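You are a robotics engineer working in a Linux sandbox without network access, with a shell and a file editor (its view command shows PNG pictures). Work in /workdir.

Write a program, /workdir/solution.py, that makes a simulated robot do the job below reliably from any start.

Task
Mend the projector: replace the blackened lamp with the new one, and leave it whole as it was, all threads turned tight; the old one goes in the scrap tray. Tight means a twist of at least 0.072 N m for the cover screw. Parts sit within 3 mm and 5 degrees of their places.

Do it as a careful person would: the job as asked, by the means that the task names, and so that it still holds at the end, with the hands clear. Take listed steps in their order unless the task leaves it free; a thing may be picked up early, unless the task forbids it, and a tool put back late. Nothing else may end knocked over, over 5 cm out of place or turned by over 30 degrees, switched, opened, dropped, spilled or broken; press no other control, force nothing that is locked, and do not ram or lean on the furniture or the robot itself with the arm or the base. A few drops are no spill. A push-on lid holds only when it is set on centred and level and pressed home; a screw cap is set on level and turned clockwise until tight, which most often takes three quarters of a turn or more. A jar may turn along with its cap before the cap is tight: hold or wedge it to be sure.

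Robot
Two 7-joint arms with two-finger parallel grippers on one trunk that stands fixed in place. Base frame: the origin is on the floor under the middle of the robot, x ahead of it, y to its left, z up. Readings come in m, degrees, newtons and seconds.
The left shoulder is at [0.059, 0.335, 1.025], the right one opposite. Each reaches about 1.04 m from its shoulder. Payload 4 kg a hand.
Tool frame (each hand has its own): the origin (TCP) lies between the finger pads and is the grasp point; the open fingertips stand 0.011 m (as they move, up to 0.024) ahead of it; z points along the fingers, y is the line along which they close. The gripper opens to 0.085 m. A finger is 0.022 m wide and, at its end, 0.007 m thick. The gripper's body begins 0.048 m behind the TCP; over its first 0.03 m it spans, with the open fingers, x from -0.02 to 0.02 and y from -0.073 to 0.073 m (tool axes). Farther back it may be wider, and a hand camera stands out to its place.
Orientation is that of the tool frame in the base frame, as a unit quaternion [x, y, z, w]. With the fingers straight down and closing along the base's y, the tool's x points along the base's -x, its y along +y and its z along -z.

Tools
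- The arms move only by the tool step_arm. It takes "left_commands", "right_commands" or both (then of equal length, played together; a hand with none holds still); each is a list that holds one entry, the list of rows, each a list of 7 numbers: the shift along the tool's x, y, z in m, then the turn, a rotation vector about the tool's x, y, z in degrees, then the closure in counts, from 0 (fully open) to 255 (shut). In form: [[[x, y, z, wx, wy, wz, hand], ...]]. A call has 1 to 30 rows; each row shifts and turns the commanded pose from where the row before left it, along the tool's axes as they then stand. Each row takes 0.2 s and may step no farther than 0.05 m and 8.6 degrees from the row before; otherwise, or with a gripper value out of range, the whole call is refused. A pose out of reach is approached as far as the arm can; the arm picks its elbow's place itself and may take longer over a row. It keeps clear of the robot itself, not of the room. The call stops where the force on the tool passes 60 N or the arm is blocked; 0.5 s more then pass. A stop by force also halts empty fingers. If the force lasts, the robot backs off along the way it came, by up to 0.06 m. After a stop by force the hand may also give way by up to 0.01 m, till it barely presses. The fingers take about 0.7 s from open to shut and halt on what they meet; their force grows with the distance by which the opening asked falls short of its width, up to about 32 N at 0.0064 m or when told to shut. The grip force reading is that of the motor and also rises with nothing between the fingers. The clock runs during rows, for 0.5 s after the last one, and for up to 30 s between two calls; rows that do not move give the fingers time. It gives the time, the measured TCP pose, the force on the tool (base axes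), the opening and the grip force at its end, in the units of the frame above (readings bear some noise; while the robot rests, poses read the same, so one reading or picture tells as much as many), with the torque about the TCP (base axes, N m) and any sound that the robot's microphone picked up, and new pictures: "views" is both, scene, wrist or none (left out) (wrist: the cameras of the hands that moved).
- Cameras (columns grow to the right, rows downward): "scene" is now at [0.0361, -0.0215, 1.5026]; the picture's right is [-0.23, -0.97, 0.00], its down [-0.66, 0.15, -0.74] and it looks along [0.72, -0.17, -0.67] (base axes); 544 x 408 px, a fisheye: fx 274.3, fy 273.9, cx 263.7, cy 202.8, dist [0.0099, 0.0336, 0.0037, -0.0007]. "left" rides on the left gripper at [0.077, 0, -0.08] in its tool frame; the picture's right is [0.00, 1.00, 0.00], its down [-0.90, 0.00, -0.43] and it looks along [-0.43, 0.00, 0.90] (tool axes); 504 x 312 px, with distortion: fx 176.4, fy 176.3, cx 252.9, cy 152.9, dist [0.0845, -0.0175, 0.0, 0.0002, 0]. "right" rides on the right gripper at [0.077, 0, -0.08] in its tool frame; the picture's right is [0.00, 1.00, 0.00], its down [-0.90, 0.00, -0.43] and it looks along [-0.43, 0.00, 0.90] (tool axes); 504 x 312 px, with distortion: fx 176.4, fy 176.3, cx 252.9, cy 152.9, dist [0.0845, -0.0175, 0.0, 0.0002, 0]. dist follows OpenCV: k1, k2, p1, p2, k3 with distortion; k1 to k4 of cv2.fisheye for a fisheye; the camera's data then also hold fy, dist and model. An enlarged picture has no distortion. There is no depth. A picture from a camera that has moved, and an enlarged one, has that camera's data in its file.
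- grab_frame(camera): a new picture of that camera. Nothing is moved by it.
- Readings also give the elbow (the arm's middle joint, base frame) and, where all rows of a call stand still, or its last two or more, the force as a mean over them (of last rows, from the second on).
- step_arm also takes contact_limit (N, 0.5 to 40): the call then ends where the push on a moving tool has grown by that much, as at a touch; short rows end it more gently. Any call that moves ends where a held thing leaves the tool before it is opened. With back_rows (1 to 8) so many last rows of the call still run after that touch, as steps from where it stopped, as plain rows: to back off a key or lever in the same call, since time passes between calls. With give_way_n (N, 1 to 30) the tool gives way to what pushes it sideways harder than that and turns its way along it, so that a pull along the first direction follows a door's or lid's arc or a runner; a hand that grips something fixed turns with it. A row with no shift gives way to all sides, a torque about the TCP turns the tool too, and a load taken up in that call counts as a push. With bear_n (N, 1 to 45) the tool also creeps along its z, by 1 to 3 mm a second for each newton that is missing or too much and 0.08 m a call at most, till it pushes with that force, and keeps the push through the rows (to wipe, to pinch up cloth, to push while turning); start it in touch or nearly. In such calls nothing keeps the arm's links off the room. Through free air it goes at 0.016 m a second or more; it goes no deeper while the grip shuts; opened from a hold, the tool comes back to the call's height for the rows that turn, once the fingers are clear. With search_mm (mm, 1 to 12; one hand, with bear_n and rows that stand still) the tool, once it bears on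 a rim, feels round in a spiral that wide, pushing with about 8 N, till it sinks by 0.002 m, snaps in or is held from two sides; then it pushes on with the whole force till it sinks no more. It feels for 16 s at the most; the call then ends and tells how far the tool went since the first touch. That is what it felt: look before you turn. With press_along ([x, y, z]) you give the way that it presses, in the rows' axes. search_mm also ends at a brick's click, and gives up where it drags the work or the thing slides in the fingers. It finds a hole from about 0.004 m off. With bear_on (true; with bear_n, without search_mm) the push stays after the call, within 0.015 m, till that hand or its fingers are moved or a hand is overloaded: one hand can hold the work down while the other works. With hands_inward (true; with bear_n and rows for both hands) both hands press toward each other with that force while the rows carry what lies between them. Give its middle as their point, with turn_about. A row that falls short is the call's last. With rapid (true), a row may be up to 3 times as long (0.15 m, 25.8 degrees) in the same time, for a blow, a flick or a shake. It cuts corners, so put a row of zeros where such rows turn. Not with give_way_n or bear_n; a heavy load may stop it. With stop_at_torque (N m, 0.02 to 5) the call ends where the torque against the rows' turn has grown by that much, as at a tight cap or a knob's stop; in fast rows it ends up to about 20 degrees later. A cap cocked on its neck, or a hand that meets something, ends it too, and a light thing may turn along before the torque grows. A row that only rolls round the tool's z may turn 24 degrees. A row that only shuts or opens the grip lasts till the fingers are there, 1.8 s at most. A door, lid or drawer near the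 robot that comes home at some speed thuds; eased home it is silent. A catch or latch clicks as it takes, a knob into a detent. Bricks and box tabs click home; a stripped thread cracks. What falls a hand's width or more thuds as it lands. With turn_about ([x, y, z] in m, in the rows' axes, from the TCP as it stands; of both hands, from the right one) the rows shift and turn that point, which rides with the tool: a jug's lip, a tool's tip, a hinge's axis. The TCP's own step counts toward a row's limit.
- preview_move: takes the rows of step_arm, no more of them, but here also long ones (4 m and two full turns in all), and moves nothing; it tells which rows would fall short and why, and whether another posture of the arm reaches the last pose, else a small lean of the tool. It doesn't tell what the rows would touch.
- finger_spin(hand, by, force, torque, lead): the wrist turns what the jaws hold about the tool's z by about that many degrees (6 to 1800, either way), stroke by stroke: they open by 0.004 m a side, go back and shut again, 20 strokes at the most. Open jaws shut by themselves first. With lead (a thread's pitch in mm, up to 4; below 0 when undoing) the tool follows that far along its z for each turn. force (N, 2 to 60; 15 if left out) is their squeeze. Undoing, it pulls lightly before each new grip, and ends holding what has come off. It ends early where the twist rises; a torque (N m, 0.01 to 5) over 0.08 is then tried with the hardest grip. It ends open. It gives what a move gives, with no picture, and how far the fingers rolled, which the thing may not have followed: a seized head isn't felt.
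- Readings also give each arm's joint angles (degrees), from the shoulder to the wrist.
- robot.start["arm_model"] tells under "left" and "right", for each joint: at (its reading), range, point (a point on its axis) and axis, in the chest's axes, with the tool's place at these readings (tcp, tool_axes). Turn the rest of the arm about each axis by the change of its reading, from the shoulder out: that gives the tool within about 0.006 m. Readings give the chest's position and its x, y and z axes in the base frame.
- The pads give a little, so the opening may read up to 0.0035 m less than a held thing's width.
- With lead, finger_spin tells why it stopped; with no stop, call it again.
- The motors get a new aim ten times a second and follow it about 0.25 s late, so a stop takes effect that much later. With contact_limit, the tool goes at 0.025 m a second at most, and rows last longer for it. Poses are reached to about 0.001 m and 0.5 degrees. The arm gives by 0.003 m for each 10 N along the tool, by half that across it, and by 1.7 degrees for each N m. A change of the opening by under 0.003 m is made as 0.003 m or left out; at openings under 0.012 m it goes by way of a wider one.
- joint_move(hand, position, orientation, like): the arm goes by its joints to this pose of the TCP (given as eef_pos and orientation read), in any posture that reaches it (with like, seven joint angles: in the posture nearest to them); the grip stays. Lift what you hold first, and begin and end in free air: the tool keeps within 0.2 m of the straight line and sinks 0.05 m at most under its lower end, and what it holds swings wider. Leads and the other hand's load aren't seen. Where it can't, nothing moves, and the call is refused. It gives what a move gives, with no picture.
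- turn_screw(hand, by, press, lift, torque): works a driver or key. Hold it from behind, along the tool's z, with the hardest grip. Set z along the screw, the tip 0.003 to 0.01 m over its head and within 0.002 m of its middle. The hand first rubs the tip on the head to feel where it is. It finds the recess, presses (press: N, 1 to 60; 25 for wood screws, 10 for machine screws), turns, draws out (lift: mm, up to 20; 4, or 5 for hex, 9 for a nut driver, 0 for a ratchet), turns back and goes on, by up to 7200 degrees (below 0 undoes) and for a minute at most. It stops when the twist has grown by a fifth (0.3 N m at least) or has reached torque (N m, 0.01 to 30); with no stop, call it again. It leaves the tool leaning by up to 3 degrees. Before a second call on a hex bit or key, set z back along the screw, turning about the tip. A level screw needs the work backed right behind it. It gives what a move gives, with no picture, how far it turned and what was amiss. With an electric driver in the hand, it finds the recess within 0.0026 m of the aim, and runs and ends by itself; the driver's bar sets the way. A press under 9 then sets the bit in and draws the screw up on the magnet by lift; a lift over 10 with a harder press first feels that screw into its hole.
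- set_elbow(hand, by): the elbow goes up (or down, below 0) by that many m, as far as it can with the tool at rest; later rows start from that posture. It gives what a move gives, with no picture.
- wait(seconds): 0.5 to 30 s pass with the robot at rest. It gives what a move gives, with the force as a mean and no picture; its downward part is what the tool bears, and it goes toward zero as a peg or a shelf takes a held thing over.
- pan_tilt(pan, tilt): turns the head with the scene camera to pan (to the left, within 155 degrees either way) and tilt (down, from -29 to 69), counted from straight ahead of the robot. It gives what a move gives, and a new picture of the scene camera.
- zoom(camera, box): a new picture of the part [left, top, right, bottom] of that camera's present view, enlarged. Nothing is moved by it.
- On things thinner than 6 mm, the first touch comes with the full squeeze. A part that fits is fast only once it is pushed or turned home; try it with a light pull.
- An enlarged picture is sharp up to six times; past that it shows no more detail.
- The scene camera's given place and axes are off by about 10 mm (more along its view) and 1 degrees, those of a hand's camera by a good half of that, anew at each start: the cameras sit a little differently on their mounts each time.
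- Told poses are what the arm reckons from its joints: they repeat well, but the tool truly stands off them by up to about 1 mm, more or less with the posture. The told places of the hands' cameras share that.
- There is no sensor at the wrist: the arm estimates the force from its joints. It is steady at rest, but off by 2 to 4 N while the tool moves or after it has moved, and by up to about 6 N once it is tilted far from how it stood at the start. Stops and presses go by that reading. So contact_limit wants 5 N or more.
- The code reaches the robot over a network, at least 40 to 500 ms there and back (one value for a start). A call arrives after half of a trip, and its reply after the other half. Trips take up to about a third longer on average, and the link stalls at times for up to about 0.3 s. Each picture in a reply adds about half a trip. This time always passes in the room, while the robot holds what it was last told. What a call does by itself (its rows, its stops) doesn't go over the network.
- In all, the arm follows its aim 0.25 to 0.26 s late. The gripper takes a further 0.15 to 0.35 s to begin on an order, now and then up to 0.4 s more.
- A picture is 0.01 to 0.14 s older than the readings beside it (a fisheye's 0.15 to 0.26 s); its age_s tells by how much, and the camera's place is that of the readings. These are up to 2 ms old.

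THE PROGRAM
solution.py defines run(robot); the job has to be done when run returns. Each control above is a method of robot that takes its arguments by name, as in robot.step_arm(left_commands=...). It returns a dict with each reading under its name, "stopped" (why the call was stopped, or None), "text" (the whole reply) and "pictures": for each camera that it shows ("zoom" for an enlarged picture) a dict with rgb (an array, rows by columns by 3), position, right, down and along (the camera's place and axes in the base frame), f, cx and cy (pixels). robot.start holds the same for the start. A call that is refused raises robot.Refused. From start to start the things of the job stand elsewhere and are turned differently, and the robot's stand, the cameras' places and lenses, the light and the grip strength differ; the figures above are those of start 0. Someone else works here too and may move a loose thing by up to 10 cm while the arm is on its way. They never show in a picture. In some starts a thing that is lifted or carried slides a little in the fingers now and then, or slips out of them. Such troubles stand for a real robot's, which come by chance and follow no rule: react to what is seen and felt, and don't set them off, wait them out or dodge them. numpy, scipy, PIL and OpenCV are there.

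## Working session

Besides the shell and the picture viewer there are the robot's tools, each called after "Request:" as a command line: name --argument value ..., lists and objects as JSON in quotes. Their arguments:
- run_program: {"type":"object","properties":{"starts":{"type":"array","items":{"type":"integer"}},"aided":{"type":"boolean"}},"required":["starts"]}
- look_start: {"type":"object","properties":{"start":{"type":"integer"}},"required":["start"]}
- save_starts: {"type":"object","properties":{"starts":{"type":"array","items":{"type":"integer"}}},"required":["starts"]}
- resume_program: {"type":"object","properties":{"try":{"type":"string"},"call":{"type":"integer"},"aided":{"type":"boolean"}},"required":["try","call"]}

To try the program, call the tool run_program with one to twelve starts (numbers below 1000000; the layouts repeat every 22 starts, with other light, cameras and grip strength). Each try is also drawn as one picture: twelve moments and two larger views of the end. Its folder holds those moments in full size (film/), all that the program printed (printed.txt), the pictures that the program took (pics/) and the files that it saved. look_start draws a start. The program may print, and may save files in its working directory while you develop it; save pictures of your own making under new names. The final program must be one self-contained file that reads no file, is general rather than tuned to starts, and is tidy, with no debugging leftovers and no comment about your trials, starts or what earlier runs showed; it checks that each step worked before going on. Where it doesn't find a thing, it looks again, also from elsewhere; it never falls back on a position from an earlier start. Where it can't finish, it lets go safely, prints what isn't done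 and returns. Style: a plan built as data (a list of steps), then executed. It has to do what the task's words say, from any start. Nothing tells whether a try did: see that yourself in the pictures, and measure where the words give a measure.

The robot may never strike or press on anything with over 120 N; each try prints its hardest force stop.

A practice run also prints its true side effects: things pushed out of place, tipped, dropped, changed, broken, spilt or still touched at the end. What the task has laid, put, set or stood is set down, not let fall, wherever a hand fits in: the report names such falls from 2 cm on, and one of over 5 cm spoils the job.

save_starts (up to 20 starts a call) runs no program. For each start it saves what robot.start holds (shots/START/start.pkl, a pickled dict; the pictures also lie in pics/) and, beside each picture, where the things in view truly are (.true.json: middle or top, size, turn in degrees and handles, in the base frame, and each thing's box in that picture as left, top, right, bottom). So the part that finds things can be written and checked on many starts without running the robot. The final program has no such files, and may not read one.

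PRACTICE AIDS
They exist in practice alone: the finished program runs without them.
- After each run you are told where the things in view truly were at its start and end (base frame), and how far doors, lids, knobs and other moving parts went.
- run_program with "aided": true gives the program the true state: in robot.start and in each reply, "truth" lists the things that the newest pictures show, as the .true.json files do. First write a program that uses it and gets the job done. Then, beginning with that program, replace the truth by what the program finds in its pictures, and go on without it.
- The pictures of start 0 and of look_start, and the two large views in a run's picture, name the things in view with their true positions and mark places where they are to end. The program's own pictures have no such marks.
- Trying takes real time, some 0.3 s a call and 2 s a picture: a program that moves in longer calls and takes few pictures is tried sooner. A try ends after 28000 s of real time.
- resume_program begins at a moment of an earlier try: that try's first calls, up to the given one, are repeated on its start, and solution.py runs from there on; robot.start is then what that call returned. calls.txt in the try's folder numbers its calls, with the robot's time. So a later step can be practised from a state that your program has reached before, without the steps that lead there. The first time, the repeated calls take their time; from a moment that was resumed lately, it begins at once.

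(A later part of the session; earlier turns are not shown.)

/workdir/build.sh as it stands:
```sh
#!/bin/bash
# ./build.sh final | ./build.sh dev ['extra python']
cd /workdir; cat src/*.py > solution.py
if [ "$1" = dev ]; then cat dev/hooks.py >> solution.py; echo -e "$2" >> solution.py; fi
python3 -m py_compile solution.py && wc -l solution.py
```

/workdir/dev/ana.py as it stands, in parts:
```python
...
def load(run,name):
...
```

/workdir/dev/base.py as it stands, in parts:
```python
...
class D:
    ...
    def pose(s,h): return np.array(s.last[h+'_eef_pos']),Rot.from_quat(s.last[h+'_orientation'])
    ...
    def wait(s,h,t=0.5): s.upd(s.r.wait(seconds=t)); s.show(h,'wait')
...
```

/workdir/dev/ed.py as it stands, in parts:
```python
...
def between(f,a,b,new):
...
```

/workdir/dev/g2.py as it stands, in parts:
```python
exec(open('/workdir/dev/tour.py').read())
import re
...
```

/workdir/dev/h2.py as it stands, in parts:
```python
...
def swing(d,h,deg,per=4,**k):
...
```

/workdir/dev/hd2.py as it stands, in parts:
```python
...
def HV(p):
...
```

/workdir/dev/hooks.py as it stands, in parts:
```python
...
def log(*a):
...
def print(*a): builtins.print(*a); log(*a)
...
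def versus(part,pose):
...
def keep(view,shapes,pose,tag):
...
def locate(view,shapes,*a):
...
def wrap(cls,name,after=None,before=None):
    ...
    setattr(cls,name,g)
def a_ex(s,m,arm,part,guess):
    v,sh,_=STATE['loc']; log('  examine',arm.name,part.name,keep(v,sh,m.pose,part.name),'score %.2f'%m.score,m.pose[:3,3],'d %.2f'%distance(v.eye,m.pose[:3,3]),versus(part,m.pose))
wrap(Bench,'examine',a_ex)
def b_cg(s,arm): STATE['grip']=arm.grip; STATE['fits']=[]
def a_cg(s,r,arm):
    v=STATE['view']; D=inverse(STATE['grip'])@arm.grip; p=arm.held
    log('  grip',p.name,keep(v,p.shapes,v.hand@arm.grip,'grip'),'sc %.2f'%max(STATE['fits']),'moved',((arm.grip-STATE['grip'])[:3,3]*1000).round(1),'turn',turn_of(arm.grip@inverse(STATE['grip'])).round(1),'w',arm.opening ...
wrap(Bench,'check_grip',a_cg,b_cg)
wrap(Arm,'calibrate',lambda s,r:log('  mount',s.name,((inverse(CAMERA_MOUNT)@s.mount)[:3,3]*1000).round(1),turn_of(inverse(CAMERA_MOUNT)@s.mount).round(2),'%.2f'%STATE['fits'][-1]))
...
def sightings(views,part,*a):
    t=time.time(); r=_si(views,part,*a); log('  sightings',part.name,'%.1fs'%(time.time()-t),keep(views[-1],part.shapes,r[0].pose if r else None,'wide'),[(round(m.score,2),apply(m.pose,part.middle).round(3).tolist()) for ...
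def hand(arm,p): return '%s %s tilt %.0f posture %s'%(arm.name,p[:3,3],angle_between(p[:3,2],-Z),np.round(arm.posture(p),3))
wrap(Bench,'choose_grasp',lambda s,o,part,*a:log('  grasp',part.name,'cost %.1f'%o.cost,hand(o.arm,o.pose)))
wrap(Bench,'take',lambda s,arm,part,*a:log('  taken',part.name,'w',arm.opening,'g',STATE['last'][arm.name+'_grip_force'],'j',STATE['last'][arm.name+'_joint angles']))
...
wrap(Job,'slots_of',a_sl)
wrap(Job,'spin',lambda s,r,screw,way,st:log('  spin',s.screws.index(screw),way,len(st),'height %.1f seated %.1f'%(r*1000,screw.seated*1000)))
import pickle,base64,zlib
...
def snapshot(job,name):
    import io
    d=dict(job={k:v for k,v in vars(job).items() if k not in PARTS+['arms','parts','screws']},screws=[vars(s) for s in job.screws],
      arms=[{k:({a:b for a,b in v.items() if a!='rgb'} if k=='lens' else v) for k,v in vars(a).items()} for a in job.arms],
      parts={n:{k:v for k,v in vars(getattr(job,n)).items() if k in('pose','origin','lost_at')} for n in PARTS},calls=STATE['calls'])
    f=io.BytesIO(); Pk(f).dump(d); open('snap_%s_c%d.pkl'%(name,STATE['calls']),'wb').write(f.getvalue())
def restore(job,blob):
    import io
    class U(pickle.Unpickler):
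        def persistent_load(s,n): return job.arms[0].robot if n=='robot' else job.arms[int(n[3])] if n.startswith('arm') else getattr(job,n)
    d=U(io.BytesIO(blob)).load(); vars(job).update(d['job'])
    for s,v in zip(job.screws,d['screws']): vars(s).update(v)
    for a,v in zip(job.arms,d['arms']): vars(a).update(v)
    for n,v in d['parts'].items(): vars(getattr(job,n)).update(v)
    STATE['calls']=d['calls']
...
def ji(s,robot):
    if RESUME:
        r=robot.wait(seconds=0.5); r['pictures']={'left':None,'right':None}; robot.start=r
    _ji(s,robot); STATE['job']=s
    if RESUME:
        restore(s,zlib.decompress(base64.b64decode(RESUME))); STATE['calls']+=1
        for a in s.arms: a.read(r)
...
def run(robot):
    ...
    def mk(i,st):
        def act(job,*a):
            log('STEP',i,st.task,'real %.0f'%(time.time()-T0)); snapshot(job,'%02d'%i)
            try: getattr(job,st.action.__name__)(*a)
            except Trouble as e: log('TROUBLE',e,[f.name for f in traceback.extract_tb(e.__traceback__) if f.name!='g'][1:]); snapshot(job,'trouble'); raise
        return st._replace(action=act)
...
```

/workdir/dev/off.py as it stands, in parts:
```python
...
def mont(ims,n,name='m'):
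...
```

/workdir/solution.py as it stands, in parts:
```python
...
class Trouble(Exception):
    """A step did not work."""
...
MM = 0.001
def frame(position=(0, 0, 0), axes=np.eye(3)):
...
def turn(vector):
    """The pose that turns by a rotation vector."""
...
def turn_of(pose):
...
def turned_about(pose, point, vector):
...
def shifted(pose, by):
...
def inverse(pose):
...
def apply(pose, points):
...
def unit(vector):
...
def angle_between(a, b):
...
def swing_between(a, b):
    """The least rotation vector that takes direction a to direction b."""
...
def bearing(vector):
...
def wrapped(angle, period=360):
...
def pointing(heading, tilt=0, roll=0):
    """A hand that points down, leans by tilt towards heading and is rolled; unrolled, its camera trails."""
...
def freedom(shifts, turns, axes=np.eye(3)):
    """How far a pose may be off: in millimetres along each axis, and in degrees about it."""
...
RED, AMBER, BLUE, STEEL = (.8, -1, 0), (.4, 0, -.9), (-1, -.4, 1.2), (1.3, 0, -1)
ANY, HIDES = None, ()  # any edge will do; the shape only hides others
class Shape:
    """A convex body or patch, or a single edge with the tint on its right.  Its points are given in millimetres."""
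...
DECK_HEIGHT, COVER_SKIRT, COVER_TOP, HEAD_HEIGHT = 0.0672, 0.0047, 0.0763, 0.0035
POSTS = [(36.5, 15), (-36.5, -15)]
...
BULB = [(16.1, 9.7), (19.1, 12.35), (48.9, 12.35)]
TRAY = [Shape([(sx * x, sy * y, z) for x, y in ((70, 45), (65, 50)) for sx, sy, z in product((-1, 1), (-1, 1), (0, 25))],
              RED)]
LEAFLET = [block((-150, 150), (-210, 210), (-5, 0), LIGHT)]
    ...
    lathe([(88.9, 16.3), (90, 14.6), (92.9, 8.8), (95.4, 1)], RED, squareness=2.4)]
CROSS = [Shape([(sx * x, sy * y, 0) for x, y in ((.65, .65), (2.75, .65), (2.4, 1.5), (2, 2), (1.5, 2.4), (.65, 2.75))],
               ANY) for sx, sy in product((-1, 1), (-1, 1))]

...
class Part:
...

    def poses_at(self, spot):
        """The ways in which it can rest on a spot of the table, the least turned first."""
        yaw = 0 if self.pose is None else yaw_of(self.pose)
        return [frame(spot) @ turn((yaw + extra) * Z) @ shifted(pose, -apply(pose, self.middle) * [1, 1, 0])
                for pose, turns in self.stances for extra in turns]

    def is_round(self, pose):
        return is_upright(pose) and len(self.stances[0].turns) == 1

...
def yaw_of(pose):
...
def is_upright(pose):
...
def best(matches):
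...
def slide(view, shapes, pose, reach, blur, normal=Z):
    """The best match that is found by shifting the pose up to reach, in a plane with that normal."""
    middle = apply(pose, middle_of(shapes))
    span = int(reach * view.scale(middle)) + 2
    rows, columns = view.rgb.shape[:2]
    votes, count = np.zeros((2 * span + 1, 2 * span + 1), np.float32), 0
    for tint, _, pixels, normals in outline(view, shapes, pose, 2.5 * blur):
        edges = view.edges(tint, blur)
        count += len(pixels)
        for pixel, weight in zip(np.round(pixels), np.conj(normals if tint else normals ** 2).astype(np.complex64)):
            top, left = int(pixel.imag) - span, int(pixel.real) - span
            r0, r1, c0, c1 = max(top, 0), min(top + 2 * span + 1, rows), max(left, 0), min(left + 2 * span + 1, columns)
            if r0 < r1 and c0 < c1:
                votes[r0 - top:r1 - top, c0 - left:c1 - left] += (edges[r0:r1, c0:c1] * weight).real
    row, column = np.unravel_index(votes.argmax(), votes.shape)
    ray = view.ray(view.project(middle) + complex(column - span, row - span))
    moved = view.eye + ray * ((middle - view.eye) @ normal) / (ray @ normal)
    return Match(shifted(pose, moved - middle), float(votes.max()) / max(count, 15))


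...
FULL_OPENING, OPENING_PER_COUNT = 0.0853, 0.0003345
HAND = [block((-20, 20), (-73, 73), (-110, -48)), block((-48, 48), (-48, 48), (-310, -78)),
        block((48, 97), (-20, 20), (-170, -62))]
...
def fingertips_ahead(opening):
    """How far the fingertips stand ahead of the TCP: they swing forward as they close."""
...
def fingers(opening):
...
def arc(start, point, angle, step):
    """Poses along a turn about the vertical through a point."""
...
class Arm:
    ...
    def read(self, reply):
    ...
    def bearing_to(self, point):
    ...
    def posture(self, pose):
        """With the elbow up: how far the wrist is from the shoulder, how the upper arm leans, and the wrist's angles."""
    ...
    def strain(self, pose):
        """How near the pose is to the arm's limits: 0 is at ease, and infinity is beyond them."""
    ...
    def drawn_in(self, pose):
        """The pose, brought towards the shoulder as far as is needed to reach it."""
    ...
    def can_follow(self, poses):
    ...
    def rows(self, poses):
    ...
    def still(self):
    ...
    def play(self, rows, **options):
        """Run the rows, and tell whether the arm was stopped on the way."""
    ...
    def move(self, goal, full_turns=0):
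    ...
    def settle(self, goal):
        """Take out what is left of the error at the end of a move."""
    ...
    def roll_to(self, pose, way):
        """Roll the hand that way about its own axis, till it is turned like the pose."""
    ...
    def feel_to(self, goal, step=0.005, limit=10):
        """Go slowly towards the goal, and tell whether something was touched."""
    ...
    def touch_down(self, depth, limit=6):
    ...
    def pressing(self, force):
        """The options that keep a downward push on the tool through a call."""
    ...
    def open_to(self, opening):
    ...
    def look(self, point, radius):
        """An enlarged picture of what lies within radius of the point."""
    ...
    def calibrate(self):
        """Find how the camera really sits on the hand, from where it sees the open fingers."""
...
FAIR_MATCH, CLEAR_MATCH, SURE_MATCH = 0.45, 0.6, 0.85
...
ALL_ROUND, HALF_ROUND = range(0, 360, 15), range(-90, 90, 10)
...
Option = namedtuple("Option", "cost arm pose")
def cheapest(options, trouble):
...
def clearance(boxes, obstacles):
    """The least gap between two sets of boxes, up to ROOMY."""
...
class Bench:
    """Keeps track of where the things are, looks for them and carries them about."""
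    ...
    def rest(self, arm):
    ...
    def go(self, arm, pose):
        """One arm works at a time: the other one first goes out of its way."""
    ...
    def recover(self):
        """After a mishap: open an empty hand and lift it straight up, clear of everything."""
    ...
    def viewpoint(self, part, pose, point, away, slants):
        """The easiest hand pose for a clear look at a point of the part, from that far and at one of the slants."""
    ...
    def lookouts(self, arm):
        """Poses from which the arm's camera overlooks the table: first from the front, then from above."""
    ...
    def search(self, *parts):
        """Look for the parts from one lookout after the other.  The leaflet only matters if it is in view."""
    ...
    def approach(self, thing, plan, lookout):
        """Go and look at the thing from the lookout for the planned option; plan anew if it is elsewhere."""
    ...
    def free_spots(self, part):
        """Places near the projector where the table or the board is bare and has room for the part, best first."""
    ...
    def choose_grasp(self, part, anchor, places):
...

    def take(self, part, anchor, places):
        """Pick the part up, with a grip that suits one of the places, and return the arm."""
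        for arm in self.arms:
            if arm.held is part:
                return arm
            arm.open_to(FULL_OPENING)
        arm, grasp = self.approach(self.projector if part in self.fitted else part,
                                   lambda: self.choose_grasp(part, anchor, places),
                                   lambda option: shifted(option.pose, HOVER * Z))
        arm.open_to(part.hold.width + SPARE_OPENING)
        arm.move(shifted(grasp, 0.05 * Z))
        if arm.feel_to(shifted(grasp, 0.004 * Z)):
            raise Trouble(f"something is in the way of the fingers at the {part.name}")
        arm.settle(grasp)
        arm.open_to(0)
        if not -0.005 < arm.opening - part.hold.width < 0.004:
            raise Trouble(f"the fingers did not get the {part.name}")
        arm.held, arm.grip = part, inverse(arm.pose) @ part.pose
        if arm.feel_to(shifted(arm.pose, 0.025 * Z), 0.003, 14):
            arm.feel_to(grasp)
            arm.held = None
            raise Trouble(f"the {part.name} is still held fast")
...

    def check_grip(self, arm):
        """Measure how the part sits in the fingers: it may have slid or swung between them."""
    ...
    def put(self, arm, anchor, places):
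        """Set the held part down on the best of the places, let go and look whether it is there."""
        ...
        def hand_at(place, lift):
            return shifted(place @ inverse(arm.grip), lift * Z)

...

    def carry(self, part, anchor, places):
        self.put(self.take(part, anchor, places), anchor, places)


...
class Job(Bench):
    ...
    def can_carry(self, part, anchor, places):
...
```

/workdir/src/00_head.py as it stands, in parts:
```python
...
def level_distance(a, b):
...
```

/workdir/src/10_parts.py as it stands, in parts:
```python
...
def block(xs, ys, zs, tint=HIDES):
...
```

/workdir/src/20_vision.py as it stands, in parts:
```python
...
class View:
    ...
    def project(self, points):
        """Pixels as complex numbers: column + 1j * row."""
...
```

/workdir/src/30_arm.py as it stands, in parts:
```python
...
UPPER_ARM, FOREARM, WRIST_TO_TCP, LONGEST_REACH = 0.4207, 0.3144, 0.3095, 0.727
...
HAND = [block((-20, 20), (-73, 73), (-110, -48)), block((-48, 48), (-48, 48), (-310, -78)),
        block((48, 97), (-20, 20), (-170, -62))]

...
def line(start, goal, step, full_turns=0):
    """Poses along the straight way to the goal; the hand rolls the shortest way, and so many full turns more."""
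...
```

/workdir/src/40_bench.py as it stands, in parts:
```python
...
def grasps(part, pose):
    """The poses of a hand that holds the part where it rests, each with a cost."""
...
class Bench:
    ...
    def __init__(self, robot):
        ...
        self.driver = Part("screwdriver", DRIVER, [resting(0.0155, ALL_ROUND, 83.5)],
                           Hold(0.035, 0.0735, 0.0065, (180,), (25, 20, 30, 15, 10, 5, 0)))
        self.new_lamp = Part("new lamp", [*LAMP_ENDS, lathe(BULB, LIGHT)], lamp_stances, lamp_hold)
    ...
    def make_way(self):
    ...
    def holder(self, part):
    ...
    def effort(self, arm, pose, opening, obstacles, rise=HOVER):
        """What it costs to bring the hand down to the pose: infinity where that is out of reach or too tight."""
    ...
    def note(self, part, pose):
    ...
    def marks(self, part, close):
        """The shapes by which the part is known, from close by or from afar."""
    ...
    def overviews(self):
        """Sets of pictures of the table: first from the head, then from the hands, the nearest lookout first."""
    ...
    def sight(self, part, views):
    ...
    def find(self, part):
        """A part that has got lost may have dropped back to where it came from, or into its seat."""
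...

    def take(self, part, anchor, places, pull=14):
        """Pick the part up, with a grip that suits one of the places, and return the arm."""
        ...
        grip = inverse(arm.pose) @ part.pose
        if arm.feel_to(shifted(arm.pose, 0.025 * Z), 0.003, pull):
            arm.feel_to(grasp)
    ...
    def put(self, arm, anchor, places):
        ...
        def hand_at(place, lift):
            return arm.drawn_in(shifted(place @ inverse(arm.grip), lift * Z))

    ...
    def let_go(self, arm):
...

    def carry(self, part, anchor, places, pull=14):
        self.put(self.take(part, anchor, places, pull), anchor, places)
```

```bash
cd /workdir && python3 - <<'E'
import sys; sys.path.insert(0,'/workdir/dev'); from ed import *
sub(B,"return arm.drawn_in(shifted(place @ inverse(arm.grip), lift * Z))","return shifted(place @ inverse(arm.grip), lift * Z)")
sub(B,"def take(self, part, anchor, places, pull=14):","def take(self, part, anchor, places):")
sub(B,"0.003, pull):","0.003, 14 if part is self.cover else 30):")
sub(B,"""    def carry(self, part, anchor, places, pull=14):
        self.put(self.take(part, anchor, places, pull), anchor, places)""","""    def carry(self, part, anchor, places):
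        self.put(self.take(part, anchor, places), anchor, places)""")
between(P,"    def poses_at(self","    def is_round",'''    def places(self, spots, stance, yaws):
        """Its poses when it rests in that stance with its middle over one of the spots."""
        centred = shifted(stance.pose, -apply(stance.pose, self.middle) * [1, 1, 0])
        return [frame(spot) @ turn(yaw * Z) @ centred for spot in spots for yaw in yaws]

    def poses_at(self, spot):
        """The ways in which it can look when it rests on a spot of the table."""
        return [pose for stance in self.stances for pose in self.places([spot], stance, stance.turns)]

''')
sub(P,'''TRAY = [Shape([(sx * x, sy * y, z) for x, y in ((70, 45), (65, 50)) for sx, sy, z in product((-1, 1), (-1, 1), (0, 25))],
              RED)]''','''QUADRANTS = list(product((-1, 1), (-1, 1)))
TRAY = [Shape([(sx * x, sy * y, z) for x, y in ((70, 45), (65, 50)) for sx, sy in QUADRANTS for z in (0, 25)], RED)]''')
sub(P,'''CROSS = [Shape([(sx * x, sy * y, 0) for x, y in ((.65, .65), (2.75, .65), (2.4, 1.5), (2, 2), (1.5, 2.4), (.65, 2.75))],
               ANY) for sx, sy in product((-1, 1), (-1, 1))]''','''LAND = [(.65, .65), (2.75, .65), (2.4, 1.5), (2, 2), (1.5, 2.4), (.65, 2.75)]
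CROSS = [Shape([(sx * x, sy * y, 0) for x, y in LAND], ANY) for sx, sy in QUADRANTS]''')
sub(V,'''            r0, r1, c0, c1 = max(top, 0), min(top + 2 * span + 1, rows), max(left, 0), min(left + 2 * span + 1, columns)
''','''            r0, r1 = max(top, 0), min(top + 2 * span + 1, rows)
            c0, c1 = max(left, 0), min(left + 2 * span + 1, columns)
''')
E
cat > src/50_job.py <<'E'


# ---------------------------------------------------------------------------------------------------- the job

LOOSEN, TIGHTEN = 1, -1  # the way a screw turns, seen from above
BIT_OFFSET = -11.5  # from a screw's slots to the heading of a hand whose driver fits them
LEADS = (10, 22, 10, 34, 10)  # round by round, the driver is set on this far short of the slots and turned into them
ENOUGH_TURN = 24  # with the driver: this frees a tight screw, and takes a snug one well past the twist asked for
STROKE, RISE_PER_STROKE, THREAD_LENGTH = 270, 0.000525, 0.0028  # with the fingers
EVERY_WAY = range(0, 360, 30)


class Screw:
    def __init__(self, post):
        self.hole = np.array([*np.multiply(post, MM), COVER_TOP])  # in the projector's frame
        self.slots = None  # their bearing in that frame, when last seen
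        self.driven = 0  # how far the driver has turned it since the fingers last did
        self.seated = None  # how far its head is felt over the cover when it is screwed in


class Job(Bench):
    def __init__(self, robot):
        super().__init__(robot)
        self.screws = [Screw(post) for post in POSTS]
        self.driver_home = None

    def hole_of(self, screw):
        return apply(self.projector.pose, screw.hole)

    # The steps of the plan.

    def get_ready(self):
        self.withdraw()
        for arm in self.arms:
            elsewhere = self.lookouts(arm)
            while not arm.calibrate():
                if not elsewhere:
                    raise Trouble(f"the {arm.name} camera does not show its fingers clearly")
                self.go(arm, elsewhere.pop(0))

    def survey(self):
        self.mind_the_leaflet()
        self.search(self.projector)
        self.make_way()
        self.head.calibrate(self.marks(self.projector, False), self.projector.pose)
        self.mind_the_leaflet()
        for part in (self.tray, self.driver, self.new_lamp):
            self.search(part)

    def stand_ready(self, name):
        """See to it that the part stands upright, where a hand can take it to its seat."""
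        part = getattr(self, name)
        for _ in range(4):
            self.find(part)
            upright = is_upright(part.origin if self.holder(part) else part.pose)
            if upright and self.can_carry(part, self.projector, self.seats(part)):
                return
            self.move_to_free_spot(part)
        raise Trouble(f"the {part.name} cannot be stood up within reach")

    def drive_screws(self, way):
        """Turn both screws with the driver, till their slots are seen to have gone round far enough."""
        leads = list(LEADS)
        while True:
            self.put_driver_back()
            to_do = [screw for screw in self.screws if not self.is_driven(screw, way)]
            if not to_do:
                return
            if not leads:
                raise Trouble("the driver does not turn the screws")
            arm, lead = self.take_driver(), leads.pop(0)
            for screw in to_do:
                self.drive(arm, screw, way, lead)

    def undo_screw(self, number):
        height = 0
        for _ in range(4):
            strokes = max(round((THREAD_LENGTH - height) / RISE_PER_STROKE), 0) + 2
            height, kept_hold = self.spin(self.screws[number], LOOSEN, [STROKE] * strokes)
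            if kept_hold and height > 0.85 * THREAD_LENGTH:
                return
        raise Trouble("the screw does not come up")

    def lift_cover(self):
        try:
            self.set_aside("cover")
        except HeldFast:
            self.recover()
            for screw in self.screws:
                self.spin(screw, LOOSEN, [STROKE] * 4)
            raise

    def set_aside(self, name):
        part = getattr(self, name)
        self.find(part)
        if self.holder(part) or level_distance(part.centre, self.projector.pose[:3, 3]) < 0.05:
            yaws = yaw_of(self.projector.pose) + np.array([0, 30, -30, 60, -60])
            self.carry(part, None, part.places(self.free_spots(part), part.stances[0], yaws))

    def scrap_old_lamp(self):
        lamp, spots = self.old_lamp, [0 * X, 0.025 * X, -0.025 * X]
        self.find(lamp)
        if not self.is_in_tray(lamp):
            standing = is_upright(lamp.origin if self.holder(lamp) else lamp.pose)
            self.carry(lamp, self.tray, lamp.places(spots, lamp.stances[0 if standing else 1], ALL_ROUND))
        if not self.is_in_tray(lamp):
            raise Trouble("the blackened lamp is not in the tray")

    def fit_part(self, name):
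        part = getattr(self, name)
        if part not in self.fitted:
            self.stand_ready(name)
            self.carry(part, self.projector, self.seats(part))

    def run_screw_in(self, number):
        """Spin the screw in, till it is down and the fingers slip on it."""
        screw = self.screws[number]
        for strokes in (7, 3, 3, 3):
            if self.spin(screw, TIGHTEN, [STROKE] * strokes)[0] < 0.0008:
                before = self.slots_of(screw)
                kept_hold = self.spin(screw, TIGHTEN, [225])[1]
                if kept_hold and abs(wrapped(self.slots_of(screw) - before, 90)) < 12:
                    return
        raise Trouble("the screw does not go down")

    def withdraw(self):
        for arm in self.arms:
            self.rest(arm)
        self.at_work = None

    def put_away(self):
        self.put_driver_back()
        for arm in self.arms:
            if arm.held:
                self.move_to_free_spot(arm.held)

    def empty_hands(self):
        """The last resort: lower what is held to where it came from, or else straight down, and let go."""
        for arm in self.arms:
            if arm.held and arm.touch_down(arm.pose[2, 3] - self.table):
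                self.let_go(arm)

    # The loose parts.

    def mind_the_leaflet(self):
        """Note where the leaflet stands, if there is one: it is in the way, and it has pictures of the parts."""
        self.leaflet.pose = None
        match = best(self.sight(self.leaflet, next(self.overviews())))
        if match.score > SURE_MATCH:
            self.leaflet.pose = match.pose

    def seats(self, part):
        return [turn(yaw * Z) for yaw in ([0] if part is self.cover else ALL_ROUND)]

    def is_in_tray(self, part):
        return part.pose is not None and all(abs(apply(inverse(self.tray.pose), part.centre)) < (0.06, 0.04, 0.04))

    def move_to_free_spot(self, part):
        """Stand the part on a free spot; if no grip allows that, lay it there so that the next grip will."""
        spots, standing, lying = self.free_spots(part), part.stances[0], part.stances[-1]
        places = part.places(spots, standing, EVERY_WAY)
        if not self.can_carry(part, None, places):
            onward = [(self.choose_grasp(part, place, None, part.places([spot], standing, EVERY_WAY)).cost, place)
                      for spot in spots[:8] for place in part.places([spot], lying, EVERY_WAY)]
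            for most in (2, 4, 8):
                places = [place for cost, place in onward if cost < most]
                if self.can_carry(part, None, places):
                    break
        self.carry(part, None, places)

    def take_driver(self):
        """Pick up the screwdriver; first move the new lamp away, if it stands too close for the fingers."""
        self.find(self.driver)
        self.find(self.new_lamp)
        if level_distance(self.new_lamp.centre, apply(self.driver.pose, self.driver.hold.height * Z)) < 0.08:
            self.move_to_free_spot(self.new_lamp)
        arm = self.take(self.driver, None, [])
        if self.driver_home is None:
            self.driver_home = self.driver.origin
        return arm

    def put_driver_back(self):
        """Lay it where it was found; if it has swung in the fingers, one end may have to touch down first."""
        home = self.driver_home
        if home is not None:
            handle, across = apply(home, self.driver.hold.height * Z), unit(np.cross(home[:3, 2], Z))
            self.carry(self.driver, None, [turned_about(home, handle, tilt * across) for tilt in (0, 6, -6, 12, 18)])
            self.driver_home = None

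    # The screws.

    def slots_of(self, screw):
        """Look straight down into the screw's head, and return the bearing of its slots."""
        def plan():
            return self.viewpoint(self.projector, self.projector.pose, self.hole_of(screw), 0.155, (0,))

        arm = self.approach(self.projector, plan, lambda option: option.pose)[0]
        head = self.projector.pose @ frame(screw.hole + HEAD_HEIGHT * Z)
        match = locate(arm.look(head[:3, 3], 0.01), CROSS, [head @ turn(angle * Z) for angle in range(0, 90, 6)],
                       0.002, lambda pose: freedom((1, 1, 0), (0, 0, 4)))
        if match.score < 0.3:
            raise Trouble("the slots of the screw cannot be made out")
        return yaw_of(inverse(head) @ match.pose)

    def is_driven(self, screw, way):
        if way * screw.driven < ENOUGH_TURN:
            before, screw.slots = screw.slots, self.slots_of(screw)
            if before is not None:
                screw.driven += way * (wrapped(way * (screw.slots - before) - 30, 90) + 30)
        return way * screw.driven >= ENOUGH_TURN

    def spin(self, screw, way, strokes):
        """Turn the screw with the fingertips.  Returns its height over its seat, and whether they kept hold of it."""
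        def plan():
            hole, options = self.hole_of(screw), []
            for arm, tilt in product(self.arms, np.arange(0, 12, 0.5)):
                hand = pointing(arm.bearing_to(hole), tilt, 180)
                hand = shifted(hand, hole - fingertips_ahead(0) * hand[:3, 2])
                options.append(Option(arm.strain(hand) + arm.strain(shifted(hand, 0.012 * Z)) + 5 * tilt, arm, hand))
            return cheapest(options, "no hand reaches the screw")

        def feel(pose):
            """The height at which the shut fingertips touch something near the pose."""
            arm.open_to(0)
            arm.move(shifted(pose, 0.013 * Z))
            if not arm.touch_down(0.018):
                raise Trouble("the cover is not where it was seen")
            touched = arm.pose[2, 3]
            arm.move(shifted(pose, 0.013 * Z))
            return touched

        arm, hand = self.approach(self.projector, plan, lambda at: at.arm.drawn_in(shifted(at.pose, 0.035 * Z)))
        top = feel(shifted(hand, 0.021 * unit(apply(self.projector.pose, COVER_TOP * Z) - self.hole_of(screw))))
        arm.move(shifted(hand, 0.013 * Z))
        if screw.seated is None:
            screw.seated = feel(hand) - top
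        screw.slots, screw.driven = None, 0
        over_cover = 0.0009 - 0.005 * np.hypot(*hand[:2, 2])
        grasp = shifted(hand, (top + over_cover - hand[2, 3]) * Z) @ turn(way * STROKE / 2 * Z)
        arm.open_to(0.017)
        arm.roll_to(grasp, way)
        arm.feel_to(shifted(grasp, MM * Z), 0.002)
        arm.settle(grasp)
        for angle in strokes:
            arm.open_to(0)
            if arm.opening > 0.003:
                arm.roll_to(grasp @ turn(-way * angle * Z), -way)
            kept_hold = arm.opening > 0.003
            arm.open_to(0.017)
            arm.roll_to(grasp, way)
            if not kept_hold:
                break
        arm.move(shifted(grasp, 0.012 * Z))
        arm.roll_to(hand, -way)
        height = feel(hand) - top - screw.seated
        arm.move(arm.drawn_in(shifted(hand, 0.035 * Z)))
        arm.open_to(FULL_OPENING)
        return height, kept_hold

    def driver_over(self, arm, screw, heading, lift):
        """The pose of a hand with that heading whose driver stands upright, that far over the screw."""
        hand = pointing(heading, 68)
        hand = turn(swing_between(hand[:3, :3] @ arm.grip[:3, 2], Z)) @ hand
        return shifted(hand, self.hole_of(screw) + (HEAD_HEIGHT + lift) * Z - apply(hand, arm.grip[:3, 3]))

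    def swing_room(self, arm, screw):
        """The least and the greatest heading between which the hand can swing round the screw, and a handy one."""
        headings = arm.bearing_to(self.hole_of(screw)) - arm.side * np.arange(-45, 121, 3)
        obstacles, runs = self.obstacles(), [[]]
        for heading in headings:
            hand = self.driver_over(arm, screw, heading, 0)
            boxes = apply(hand, [shape.box for shape in HAND])
            if 0.265 < arm.posture(hand).reach < 0.72 and clearance(boxes, obstacles) > 0.002:
                runs[-1].append(heading)
            else:
                runs.append([])
        run = max(runs, key=len)
        if len(run) < 10:
            raise Trouble("there is no room to swing the driver round the screw")
        return min(run), max(run), run[round(0.6 * len(run))]

    def choose_swing(self, arm, screw, way, lead):
        """The heading at which the driver is set on, and the angle by which the hand then swings."""
        low, high, handy = self.swing_room(arm, screw)
        aligned = handy + wrapped(yaw_of(self.projector.pose) + screw.slots + BIT_OFFSET - handy, 90)
        swings = []
        for fits in aligned + np.array([0, -90, 90]):
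            start, end = np.clip([fits - way * lead, fits + way * min(45, 65 - lead)], low, high)
            if way * (fits - start) > -3 and way * (end - fits) > 8:
                swings.append((way * (end - fits) - 0.1 * abs((start + end) / 2 - handy), start, end - start))
        for _, start, angle in sorted(swings, reverse=True):
            there = arc(arm.pose, self.hole_of(screw), start - handy, 20)
            if arm.can_follow(there + arc(self.driver_over(arm, screw, start, 0), self.hole_of(screw), angle, 15)):
                return start, angle
        raise Trouble("the arm cannot swing the driver round the screw")

    def drive(self, arm, screw, way, lead):
        """Set the upright driver into the screw, and swing the hand round it."""
        def short_of_cover(_):
            hand = pointing(handy, 60)
            tip = apply(self.projector.pose, COVER_TOP * Z) + apply(turn(handy * Z), (-0.08, 0, 0.045))
            return shifted(hand, tip - apply(hand, arm.grip[:3, 3]))

        def swing_to(heading):
            arm.play(arm.rows(arc(arm.pose, self.hole_of(screw), wrapped(heading - bearing(arm.pose[:3, 2])), 6)))

        arm.check_grip()
        handy = self.swing_room(arm, screw)[2]
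        self.approach(self.projector, lambda: Option(0, arm, arm.pose), short_of_cover)
        handy = self.swing_room(arm, screw)[2]
        arm.move(self.driver_over(arm, screw, handy, 0.025))
        start, angle = self.choose_swing(arm, screw, way, lead)
        swing_to(start)
        try:
            arm.check_grip()
            arm.move(self.driver_over(arm, screw, start, 0.008))
            arm.settle(self.driver_over(arm, screw, start, 0.004))
            arm.touch_down(0.01, 5)
            tip = apply(arm.pose, arm.grip[:3, 3])
            arm.play(arm.still() * 2 + arm.rows(arc(arm.pose, tip, angle, 2.5)), **arm.pressing(6))
            arm.play(arm.rows(arc(arm.pose, tip, -way * 5, 2.5)))
        finally:
            arm.feel_to(shifted(arm.pose, 0.012 * Z), 0.002, 30)
            arm.move(shifted(arm.pose, 0.02 * Z))
            swing_to(handy)
E
cat > src/60_plan.py <<'E'


# ---------------------------------------------------------------------------------------------------- the plan

Step = namedtuple("Step", "task action arguments")
ATTEMPTS = 4

PLAN = [
    Step("set up the hand cameras", Job.get_ready, ()),
    Step("find the projector, the scrap tray, the screwdriver and the new lamp", Job.survey, ()),
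    Step("stand the new lamp within reach", Job.stand_ready, ("new_lamp",)),
    Step("break the cover screws loose", Job.drive_screws, (LOOSEN,)),
    Step("undo the first screw", Job.undo_screw, (0,)),
    Step("undo the second screw", Job.undo_screw, (1,)),
    Step("take the cover off", Job.lift_cover, ()),
    Step("take the heat shield off", Job.set_aside, ("shield",)),
    Step("put the blackened lamp in the scrap tray", Job.scrap_old_lamp, ()),
    Step("fit the new lamp", Job.fit_part, ("new_lamp",)),
    Step("put the heat shield back", Job.fit_part, ("shield",)),
    Step("put the cover back", Job.fit_part, ("cover",)),
    Step("run the first screw in", Job.run_screw_in, (0,)),
    Step("run the second screw in", Job.run_screw_in, (1,)),
    Step("tighten the cover screws", Job.drive_screws, (TIGHTEN,)),
    Step("take the hands clear", Job.withdraw, ()),
]

RETREAT = [
    Step("lift the hands", Job.recover, ()),
    Step("put away what is held", Job.put_away, ()),
    Step("empty the hands", Job.empty_hands, ()),
    Step("take the hands clear", Job.withdraw, ()),
]


def perform(job, step, refused):
    """Carry the step out, beginning it anew after a mishap, and tell whether it got done."""
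    trouble = None
    for _ in range(ATTEMPTS):
        try:
            if trouble:
                job.recover()
            step.action(job, *step.arguments)
            return True
        except (Trouble, refused) as mishap:
            trouble = mishap
    print(f"Could not {step.task}: {trouble}.")
    return False


def run(robot):
    job = Job(robot)
    for number, step in enumerate(PLAN):
        if not perform(job, step, robot.Refused):
            for measure in RETREAT:
                perform(job, measure, robot.Refused)
            print("Not done: " + "; ".join(left.task for left in PLAN[number:-1]) + ".")
            return
    print("The projector is mended.")
E
python3 - <<'E'
s=open('/workdir/dev/hooks.py').read()
def r(a,b):
    global s
    assert a in s,a
    s=s.replace(a,b)
r("def a_ex(s,m,arm,part,guess):","def a_ex(s,m,arm,part,guess,*a):")
r("def b_cg(s,arm): STATE['grip']=arm.grip; STATE['fits']=[]\ndef a_cg(s,r,arm):","def b_cg(arm): STATE['grip']=arm.grip; STATE['fits']=[]\ndef a_cg(arm,r):")
r("wrap(Bench,'check_grip',a_cg,b_cg)","wrap(Arm,'check_grip',a_cg,b_cg)\nwrap(Head,'calibrate',lambda s,r,sh,p:log('  head',keep(STATE['view'],[],None,'head'),(s.mount[:3,3]*1000).round(1),turn_of(s.mount).round(2),'%.2f'%STATE['fits'][-1]))\nwrap(Bench,'check_seat',lambda s,r,arm,part:log('  seat',part.name,keep(STATE['view'],part.shapes,part.pose,'seat'),np.round(STATE['fits'][-3:],2),versus(part,part.pose)))\nwrap(Job,'choose_swing',lambda s,r,arm,screw,way,lead:log('  swing',arm.name,s.screws.index(screw),'room',np.round(s.swing_room(arm,screw)),'radial %.0f'%arm.bearing_to(s.hole_of(screw)),'start %.0f angle %.0f'%r,'w',arm.opening,'tilt %.0f'%angle_between(arm.pose[:3,2],-Z)))")
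r("apply(m.pose,part.middle).round(3).tolist()) for m in r[:3]])","apply(m.pose,part.middle).round(3).tolist()) for m in r[:3]],versus(part,r[0].pose) if r else '')")
r("wrap(Bench,'choose_grasp',lambda s,o,part,*a:log('  grasp',part.name,'cost %.1f'%o.cost,hand(o.arm,o.pose)))","_ap=Bench.approach\ndef ap(s,thing,plan,look):\n    def p():\n        o=plan(); log('  plan',thing.name,'cost %.1f'%o.cost,hand(o.arm,o.pose if not o.arm.held else o.pose@inverse(o.arm.grip))); return o\n    return _ap(s,thing,p,look)\nBench.approach=ap")
r("'height %.1f seated %.1f'%(r*1000,screw.seated*1000)","'height %.1f hold %s seated %.1f'%(r[0]*1000,r[1],screw.seated*1000)")
r("PARTS+['arms','parts','screws']},","PARTS+['arms','parts','screws','head']},head=job.head.mount,")
r("vars(job).update(d['job'])","vars(job).update(d['job']); job.head.mount=d['head']")
r("r=robot.wait(seconds=0.5); r['pictures']={'left':None,'right':None}; robot.start=r","r=robot.pan_tilt(pan=0,tilt=45); r['pictures'].update(left=None,right=None); robot.start=r")
r("except Trouble as e: log('TROUBLE'","except (Trouble,robot.Refused) as e: log('TROUBLE'")
open('/workdir/dev/hooks.py','w').write(s)
E
./build.sh dev; awk 'length>120{print FILENAME": "FNR}' src/*.py; python3 -m pyflakes solution.py 2>/dev/null | head
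```

```text
1686 solution.py
```

```bash
cd /workdir && cat > dev/w1.py <<'E'
exec(open('/workdir/dev/tour.py').read())
job=Job(Fake)
for name,c,yaw,dr,dy,ai in [('0',(.646,-.004),-82,(.673,-.19),-84,1),('1',(.562,.389),-62,(.755,.325),-50,0),('16',(.603,.412),-31,(.768,.333),-47,0),('13',(.714,.083),-77,(.655,-.092),-89,1),('3',(.628,-.013),-117,(.729,-.203),-92,1),('15',(.564,.014),-92,(.668,-.162),-87,1)]:
    job.note(job.projector,frame([*c,.8072])@turn(yaw*Z)); d=job.driver
    d.pose=d.places([np.array([*dr,.748])],d.stances[0],[dy+180])[0]
    o=job.choose_grasp(d,d.pose,None,[d.pose]); print(name,o.arm.name,'cost %.1f lean %.0f'%(o.cost,angle_between(o.pose[:3,2],-Z)))
    pose=d.pose; d.pose=None; arm=o.arm
    for k,(cost,h) in enumerate(grasps(d,pose)):
        if k in(0,3,4,6):
            arm.grip=inverse(h)@pose; out=[]
            for s in job.screws:
                try: out.append(np.round(-arm.side*(np.array(job.swing_room(arm,s))-arm.bearing_to(job.hole_of(s)))))
                except Trouble as e: out.append('none')
            print('   lean',d.hold.leans[k],out)
E
python3 dev/w1.py
```

```text
0 right cost 0.9 lean 20
   lean 25 [array([-45.,  84.,  33.]), array([-45.,  84.,  33.])]
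   lean 15 [array([-45.,  84.,  33.]), array([-45.,  84.,  33.])]
   lean 10 [array([-45.,  84.,  33.]), array([-45.,  84.,  33.])]
   lean 0 [array([-45.,  84.,  33.]), array([-45.,  42.,   9.])]
1 left cost 0.0 lean 25
   lean 25 [array([117., -45.,  54.]), array([120.,  24.,  84.])]
   lean 15 [array([114.,  18.,  78.]), array([120.,  30.,  87.])]
   lean 10 [array([114.,  21.,  78.]), array([120.,  33.,  87.])]
   lean 0 ['none', array([120.,  33.,  87.])]
16 left cost 1.6 lean 10
   lean 25 [array([105., -45.,  48.]), array([120.,  12.,  78.])]
   lean 15 [array([102., -45.,  45.]), array([120.,  24.,  84.])]
   lean 10 [array([102., -45.,  45.]), array([120.,  27.,  84.])]
   lean 0 [array([ -9., -45., -21.]), array([117.,  27.,  84.])]
13 right cost 2.2 lean 5
   lean 25 [array([-45.,  63.,  21.]), array([-45.,  66.,  24.])]
   lean 15 [array([-45.,  66.,  24.]), array([-45.,  66.,  24.])]
   lean 10 [array([-45.,  66.,  24.]), array([-45.,  66.,  24.])]
   lean 0 [array([-45.,  66.,  24.]), array([-45.,  42.,   9.])]
3 right cost 3.5 lean 0
   lean 25 [array([-45.,  93.,  39.]), array([-45.,  84.,  33.])]
   lean 15 [array([-45.,  93.,  39.]), array([-45.,  84.,  33.])]
   lean 10 [array([-45.,  93.,  39.]), array([-45.,  84.,  33.])]
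   lean 0 [array([-45.,  90.,  39.]), array([-45.,   6., -12.])]
15 left cost 0.7 lean 25
   lean 25 [array([ 93., -45.,  39.]), array([108., -45.,  48.])]
   lean 15 [array([ 93., -45.,  39.]), array([105., -45.,  48.])]
   lean 10 [array([ 93., -45.,  39.]), array([105.,   9.,  69.])]
   lean 0 [array([ 12., -45.,  -9.]), array([105.,  12.,  69.])]
```

```bash
cd /workdir && cat > dev/hd3.py <<'E'
exec(open('/workdir/dev/hd2.py').read().split('TN=')[0])
ims=[]
for s,k,side in ((20,2,1),(20,0,-1),(1,2,1)):
    d=pickle.load(open(f'/workdir/runs/039_start{s}/head.pkl','rb')); v=HV(d['aim'][k][1]) if s!=1 else HV(d['off'][1][1])
    hand=shifted(pointing(35*side),(.49,.4*side,1.06)); K=2; im=cv2.resize(v.raw,None,fx=K,fy=K,interpolation=cv2.INTER_CUBIC)
    for sh,col in [(HAND[2],(255,0,0)),(HAND[0],(0,255,0))]+[(f,(0,255,255)) for f in fingers(.085)[::3]]:
        p=v.project(apply(hand,sh.box))*K
        for a in range(8):
            for b in (1,2,4):
                if not a&b: cv2.line(im,(int(p[a].real),int(p[a].imag)),(int(p[a|b].real),int(p[a|b].imag)),col,1)
    c=v.project(apply(hand,(.03,0,-.06)))*K; im=cv2.copyMakeBorder(im,250,250,250,250,0); ims.append(im[int(c.imag):int(c.imag)+500,int(c.real):int(c.real)+500])
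mont(ims,3)
E
python3 dev/hd3.py
```

```text
(no output)
```

View /workdir/pics/m.png

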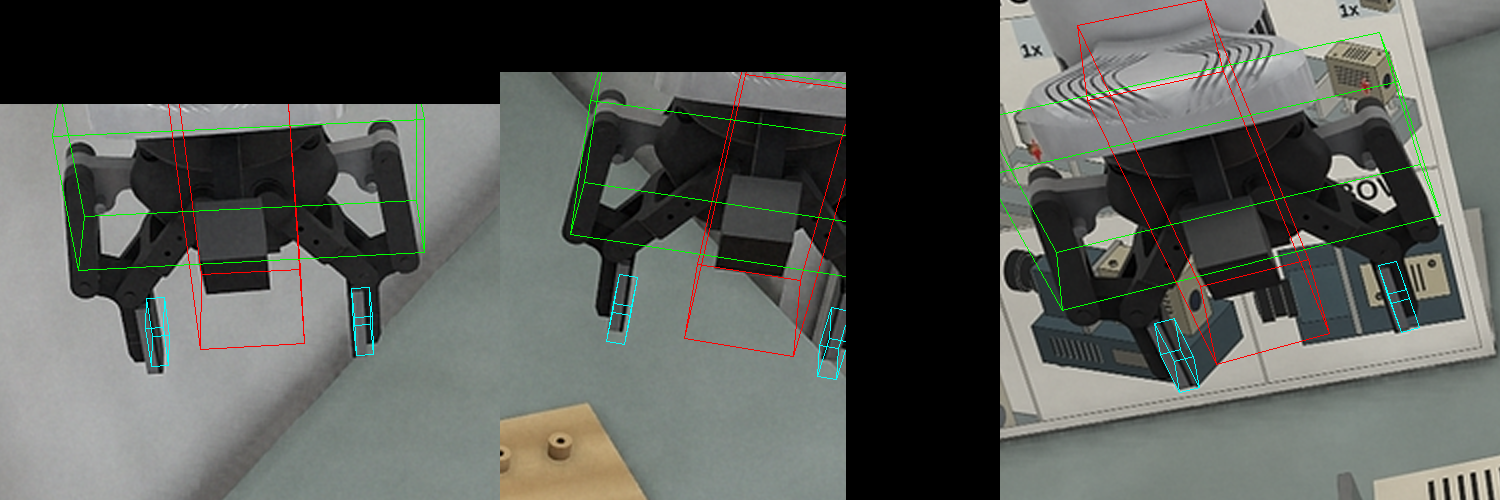

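```bash
cd /workdir && python3 - <<'E'
import sys; sys.path.insert(0,'/workdir/dev'); from ed import *
sub(A,"block((48, 97), (-20, 20), (-170, -62))]","block((48, 96), (-16, 16), (-110, -72)), block((48, 72), (-50, 50), (-200, -145))]")
E
cat > dev/w2.py <<'E'
exec(open('/workdir/dev/tour.py').read())
job=Job(Fake)
for name,c,yaw,dr,dy in [('0',(.646,-.004),-82,(.673,-.19),-84),('1',(.562,.389),-62,(.755,.325),-50),('16',(.603,.412),-31,(.768,.333),-47),('10',(.565,.386),-45,(.761,.322),-36),('13',(.714,.083),-77,(.655,-.092),-89),('3',(.628,-.013),-117,(.729,-.203),-92),('4',(.645,-.013),-86,(.723,-.2),-84),('14',(.638,-.027),-89,(.728,-.212),-91),('21',(.698,.078),-99,(.663,-.094),-86),('6',(.67,.084),-116,(.682,-.105),-87),('9',(.583,.077),-107,(.67,-.095),-90)]:
    job.note(job.projector,frame([*c,.8072])@turn(yaw*Z)); d=job.driver
    d.pose=d.places([np.array([*dr,.748])],d.stances[0],[dy+180])[0]; ob=job.obstacles(d); out=[]
    for k,(cost,h) in enumerate(grasps(d,d.pose)):
        arm=min(job.arms,key=lambda a:a.posture(h).reach)
        arm.grip=inverse(h)@d.pose; w=[]
        for s in job.screws:
            try: r=job.swing_room(arm,s); w.append(int(r[1]-r[0]))
            except Trouble: w.append(0)
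        out.append('%d:%s%.3f g%.0f c%.1f %s'%(d.hold.leans[k],arm.name[0],arm.posture(h).reach,1000*clearance(apply(h,[s.box for s in HAND+fingers(.051)]),ob),job.effort(arm,h,.051,ob),min(w)))
    print(name,' | '.join(out))
E
python3 dev/w2.py
```

```text
0 25:r0.673 g6 c2.2 129 | 20:r0.664 g18 c0.3 129 | 30:r0.682 g-7 cinf 129 | 15:r0.657 g20 c0.0 129 | 10:r0.650 g20 c0.0 129 | 5:r0.643 g20 c0.0 129 | 0:r0.638 g20 c0.0 120
1 25:l0.604 g20 c0.0 96 | 20:l0.618 g20 c0.0 93 | 30:l0.591 g20 c0.0 105 | 15:l0.633 g20 c0.0 90 | 10:l0.649 g20 c0.0 87 | 5:l0.666 g20 c0.0 87 | 0:l0.683 g20 c0.3 0
16 25:l0.611 g-6 cinf 108 | 20:l0.626 g6 c2.1 99 | 30:l0.597 g-18 cinf 150 | 15:l0.642 g17 c0.4 96 | 10:l0.659 g20 c0.0 93 | 5:l0.677 g20 c0.1 90 | 0:l0.695 g20 c0.6 39
10 25:l0.578 g11 c1.4 96 | 20:l0.598 g20 c0.0 93 | 30:l0.559 g-2 cinf 105 | 15:l0.618 g20 c0.0 90 | 10:l0.640 g20 c0.0 87 | 5:l0.662 g20 c0.0 87 | 0:l0.685 g20 c0.3 27
13 25:l0.651 g-4 cinf 117 | 20:l0.663 g2 cinf 117 | 30:l0.640 g-7 cinf 117 | 15:l0.676 g14 c1.1 117 | 10:r0.681 g20 c0.3 111 | 5:r0.668 g20 c0.1 111 | 0:r0.657 g20 c0.0 111
3 25:r0.738 g20 cinf 129 | 20:r0.728 g20 cinf 129 | 30:r0.749 g20 cinf 129 | 15:r0.718 g20 cinf 129 | 10:r0.709 g20 c1.3 129 | 5:r0.700 g20 c0.9 129 | 0:r0.693 g20 c0.6 84
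4 25:r0.713 g11 c2.7 129 | 20:r0.706 g20 c1.1 129 | 30:r0.721 g-2 cinf 132 | 15:r0.699 g20 c0.8 129 | 10:r0.693 g20 c0.6 129 | 5:r0.688 g20 c0.4 129 | 0:r0.684 g20 c0.3 117
14 25:r0.731 g16 cinf 132 | 20:r0.722 g17 cinf 132 | 30:r0.742 g16 cinf 132 | 15:r0.713 g20 c1.5 132 | 10:r0.704 g20 c1.0 132 | 5:r0.696 g20 c0.7 132 | 0:r0.689 g20 c0.4 114
21 25:l0.651 g-12 cinf 123 | 20:l0.665 g0 cinf 123 | 30:l0.639 g-24 cinf 123 | 15:l0.679 g12 c1.4 123 | 10:r0.683 g20 c0.3 111 | 5:r0.672 g20 c0.1 111 | 0:r0.662 g20 c0.0 99
6 25:l0.675 g2 cinf 129 | 20:l0.689 g14 c1.2 129 | 30:l0.663 g-11 cinf 129 | 15:l0.703 g20 c1.0 129 | 10:r0.696 g20 c0.7 114 | 5:r0.685 g20 c0.3 114 | 0:r0.676 g20 c0.1 81
9 25:l0.668 g20 c0.1 144 | 20:l0.680 g20 c0.2 144 | 30:l0.658 g10 c1.5 147 | 15:l0.693 g20 c0.5 144 | 10:r0.694 g20 c0.7 126 | 5:r0.681 g20 c0.3 126 | 0:r0.670 g20 c0.1 87
```

```bash
cd /workdir && python3 - <<'E'
import sys; sys.path.insert(0,'/workdir/dev'); from ed import *
sub(B,"(25, 20, 30, 15, 10, 5, 0)","(25, 20, 30, 15, 10, 5)")
sub(J,"EVERY_WAY = range(0, 360, 30)\n","EVERY_WAY = range(0, 360, 30)\n\n# A swing of the hand round a screw: the headings that are open to it, the one it starts at, and its angle.\nSwing = namedtuple(\"Swing\", \"merit room start angle\")\n")
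between(J,"    def swing_room(","        try:\n            arm.check_grip()",'''    def swing_rooms(self, arm, screw):
        """The unbroken runs of headings through which the hand can swing round the screw."""
        obstacles, runs = self.obstacles(), [[]]
        for heading in arm.bearing_to(self.hole_of(screw)) + np.arange(-120, 121, 3):
            hand = self.driver_over(arm, screw, heading, 0)
            on_own_side = arm.side * apply(hand, -WRIST_TO_TCP * Z)[1] > -0.1
            boxes = apply(hand, [shape.box for shape in HAND])
            if on_own_side and 0.265 < arm.posture(hand).reach < 0.72 and clearance(boxes, obstacles) > 0.002:
                runs[-1].append(heading)
            else:
                runs.append([])
        return [run for run in runs if len(run) > 10]

    def swings(self, arm, screw, way, lead):
        """The swings that take the driver into the slots and on, best first: the longest, and on the arm's outside."""
        radial, swings = arm.bearing_to(self.hole_of(screw)), []
        aligned = radial + wrapped(yaw_of(self.projector.pose) + screw.slots + BIT_OFFSET - radial, 90)
        for room, fits in product(self.swing_rooms(arm, screw), aligned + np.array([-90, 0, 90])):
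            start, end = np.clip([fits - way * lead, fits + way * min(45, 65 - lead)], room[0], room[-1])
            if way * (fits - start) > -3 and way * (end - fits) > 8:
                awkward = abs((start + end) / 2 - radial + 45 * arm.side)
                swings.append(Swing(way * (end - fits) - 0.1 * awkward, room, start, end - start))
        if not swings:
            raise Trouble("there is no room to swing the driver round the screw")
        return sorted(swings, key=lambda swing: -swing.merit)

    def drive(self, arm, screw, way, lead):
        """Set the upright driver into the screw, and swing the hand round it."""
        def short_of_cover(_):
            hand = pointing(handy, 60)
            tip = apply(self.projector.pose, COVER_TOP * Z) + apply(turn(handy * Z), (-0.08, 0, 0.045))
            return shifted(hand, tip - apply(hand, arm.grip[:3, 3]))

        def round_to(heading, step):
            return arc(arm.pose, self.hole_of(screw), wrapped(heading - bearing(arm.pose[:3, 2])), step)

        arm.check_grip()
        first = self.swings(arm, screw, way, lead)[0]
        handy = min(first.room, key=lambda heading: abs(heading - first.start) / 2000
                    + abs(arm.posture(self.driver_over(arm, screw, heading, 0)).reach - 0.52))
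        self.approach(self.projector, lambda: Option(0, arm, arm.pose), short_of_cover)
        arm.move(self.driver_over(arm, screw, handy, 0.025))
        for _, room, start, angle in self.swings(arm, screw, way, lead):
            path = round_to(start, 20) + arc(self.driver_over(arm, screw, start, 0), self.hole_of(screw), angle, 15)
            if room[0] - 5 < handy < room[-1] + 5 and arm.can_follow(path):
                break
        else:
            raise Trouble("the arm cannot swing the driver round the screw")
        arm.play(arm.rows(round_to(start, 6)))
''')
sub(J,"            swing_to(handy)","            arm.play(arm.rows(round_to(handy, 6)))")
s=open('/workdir/dev/hooks.py').read()
i=s.index("wrap(Job,'choose_swing'"); k=s.index('\n',i)
s=s[:i]+"wrap(Job,'swings',lambda s,r,arm,screw,way,lead:log('  swings',arm.name,s.screws.index(screw),'radial %.0f'%arm.bearing_to(s.hole_of(screw)),[np.round([w.room[0],w.room[-1],w.start,w.angle]).tolist() for w in r[:2]],'w',arm.opening,'tilt %.0f'%angle_between(s.driver_over(arm,screw,0,0)[:3,2],-Z)))"+s[k:]
open('/workdir/dev/hooks.py','w').write(s)
E
./build.sh dev 'KEEP=lambda i:i<4; ATTEMPTS=2'
```

```text
1690 solution.py
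```

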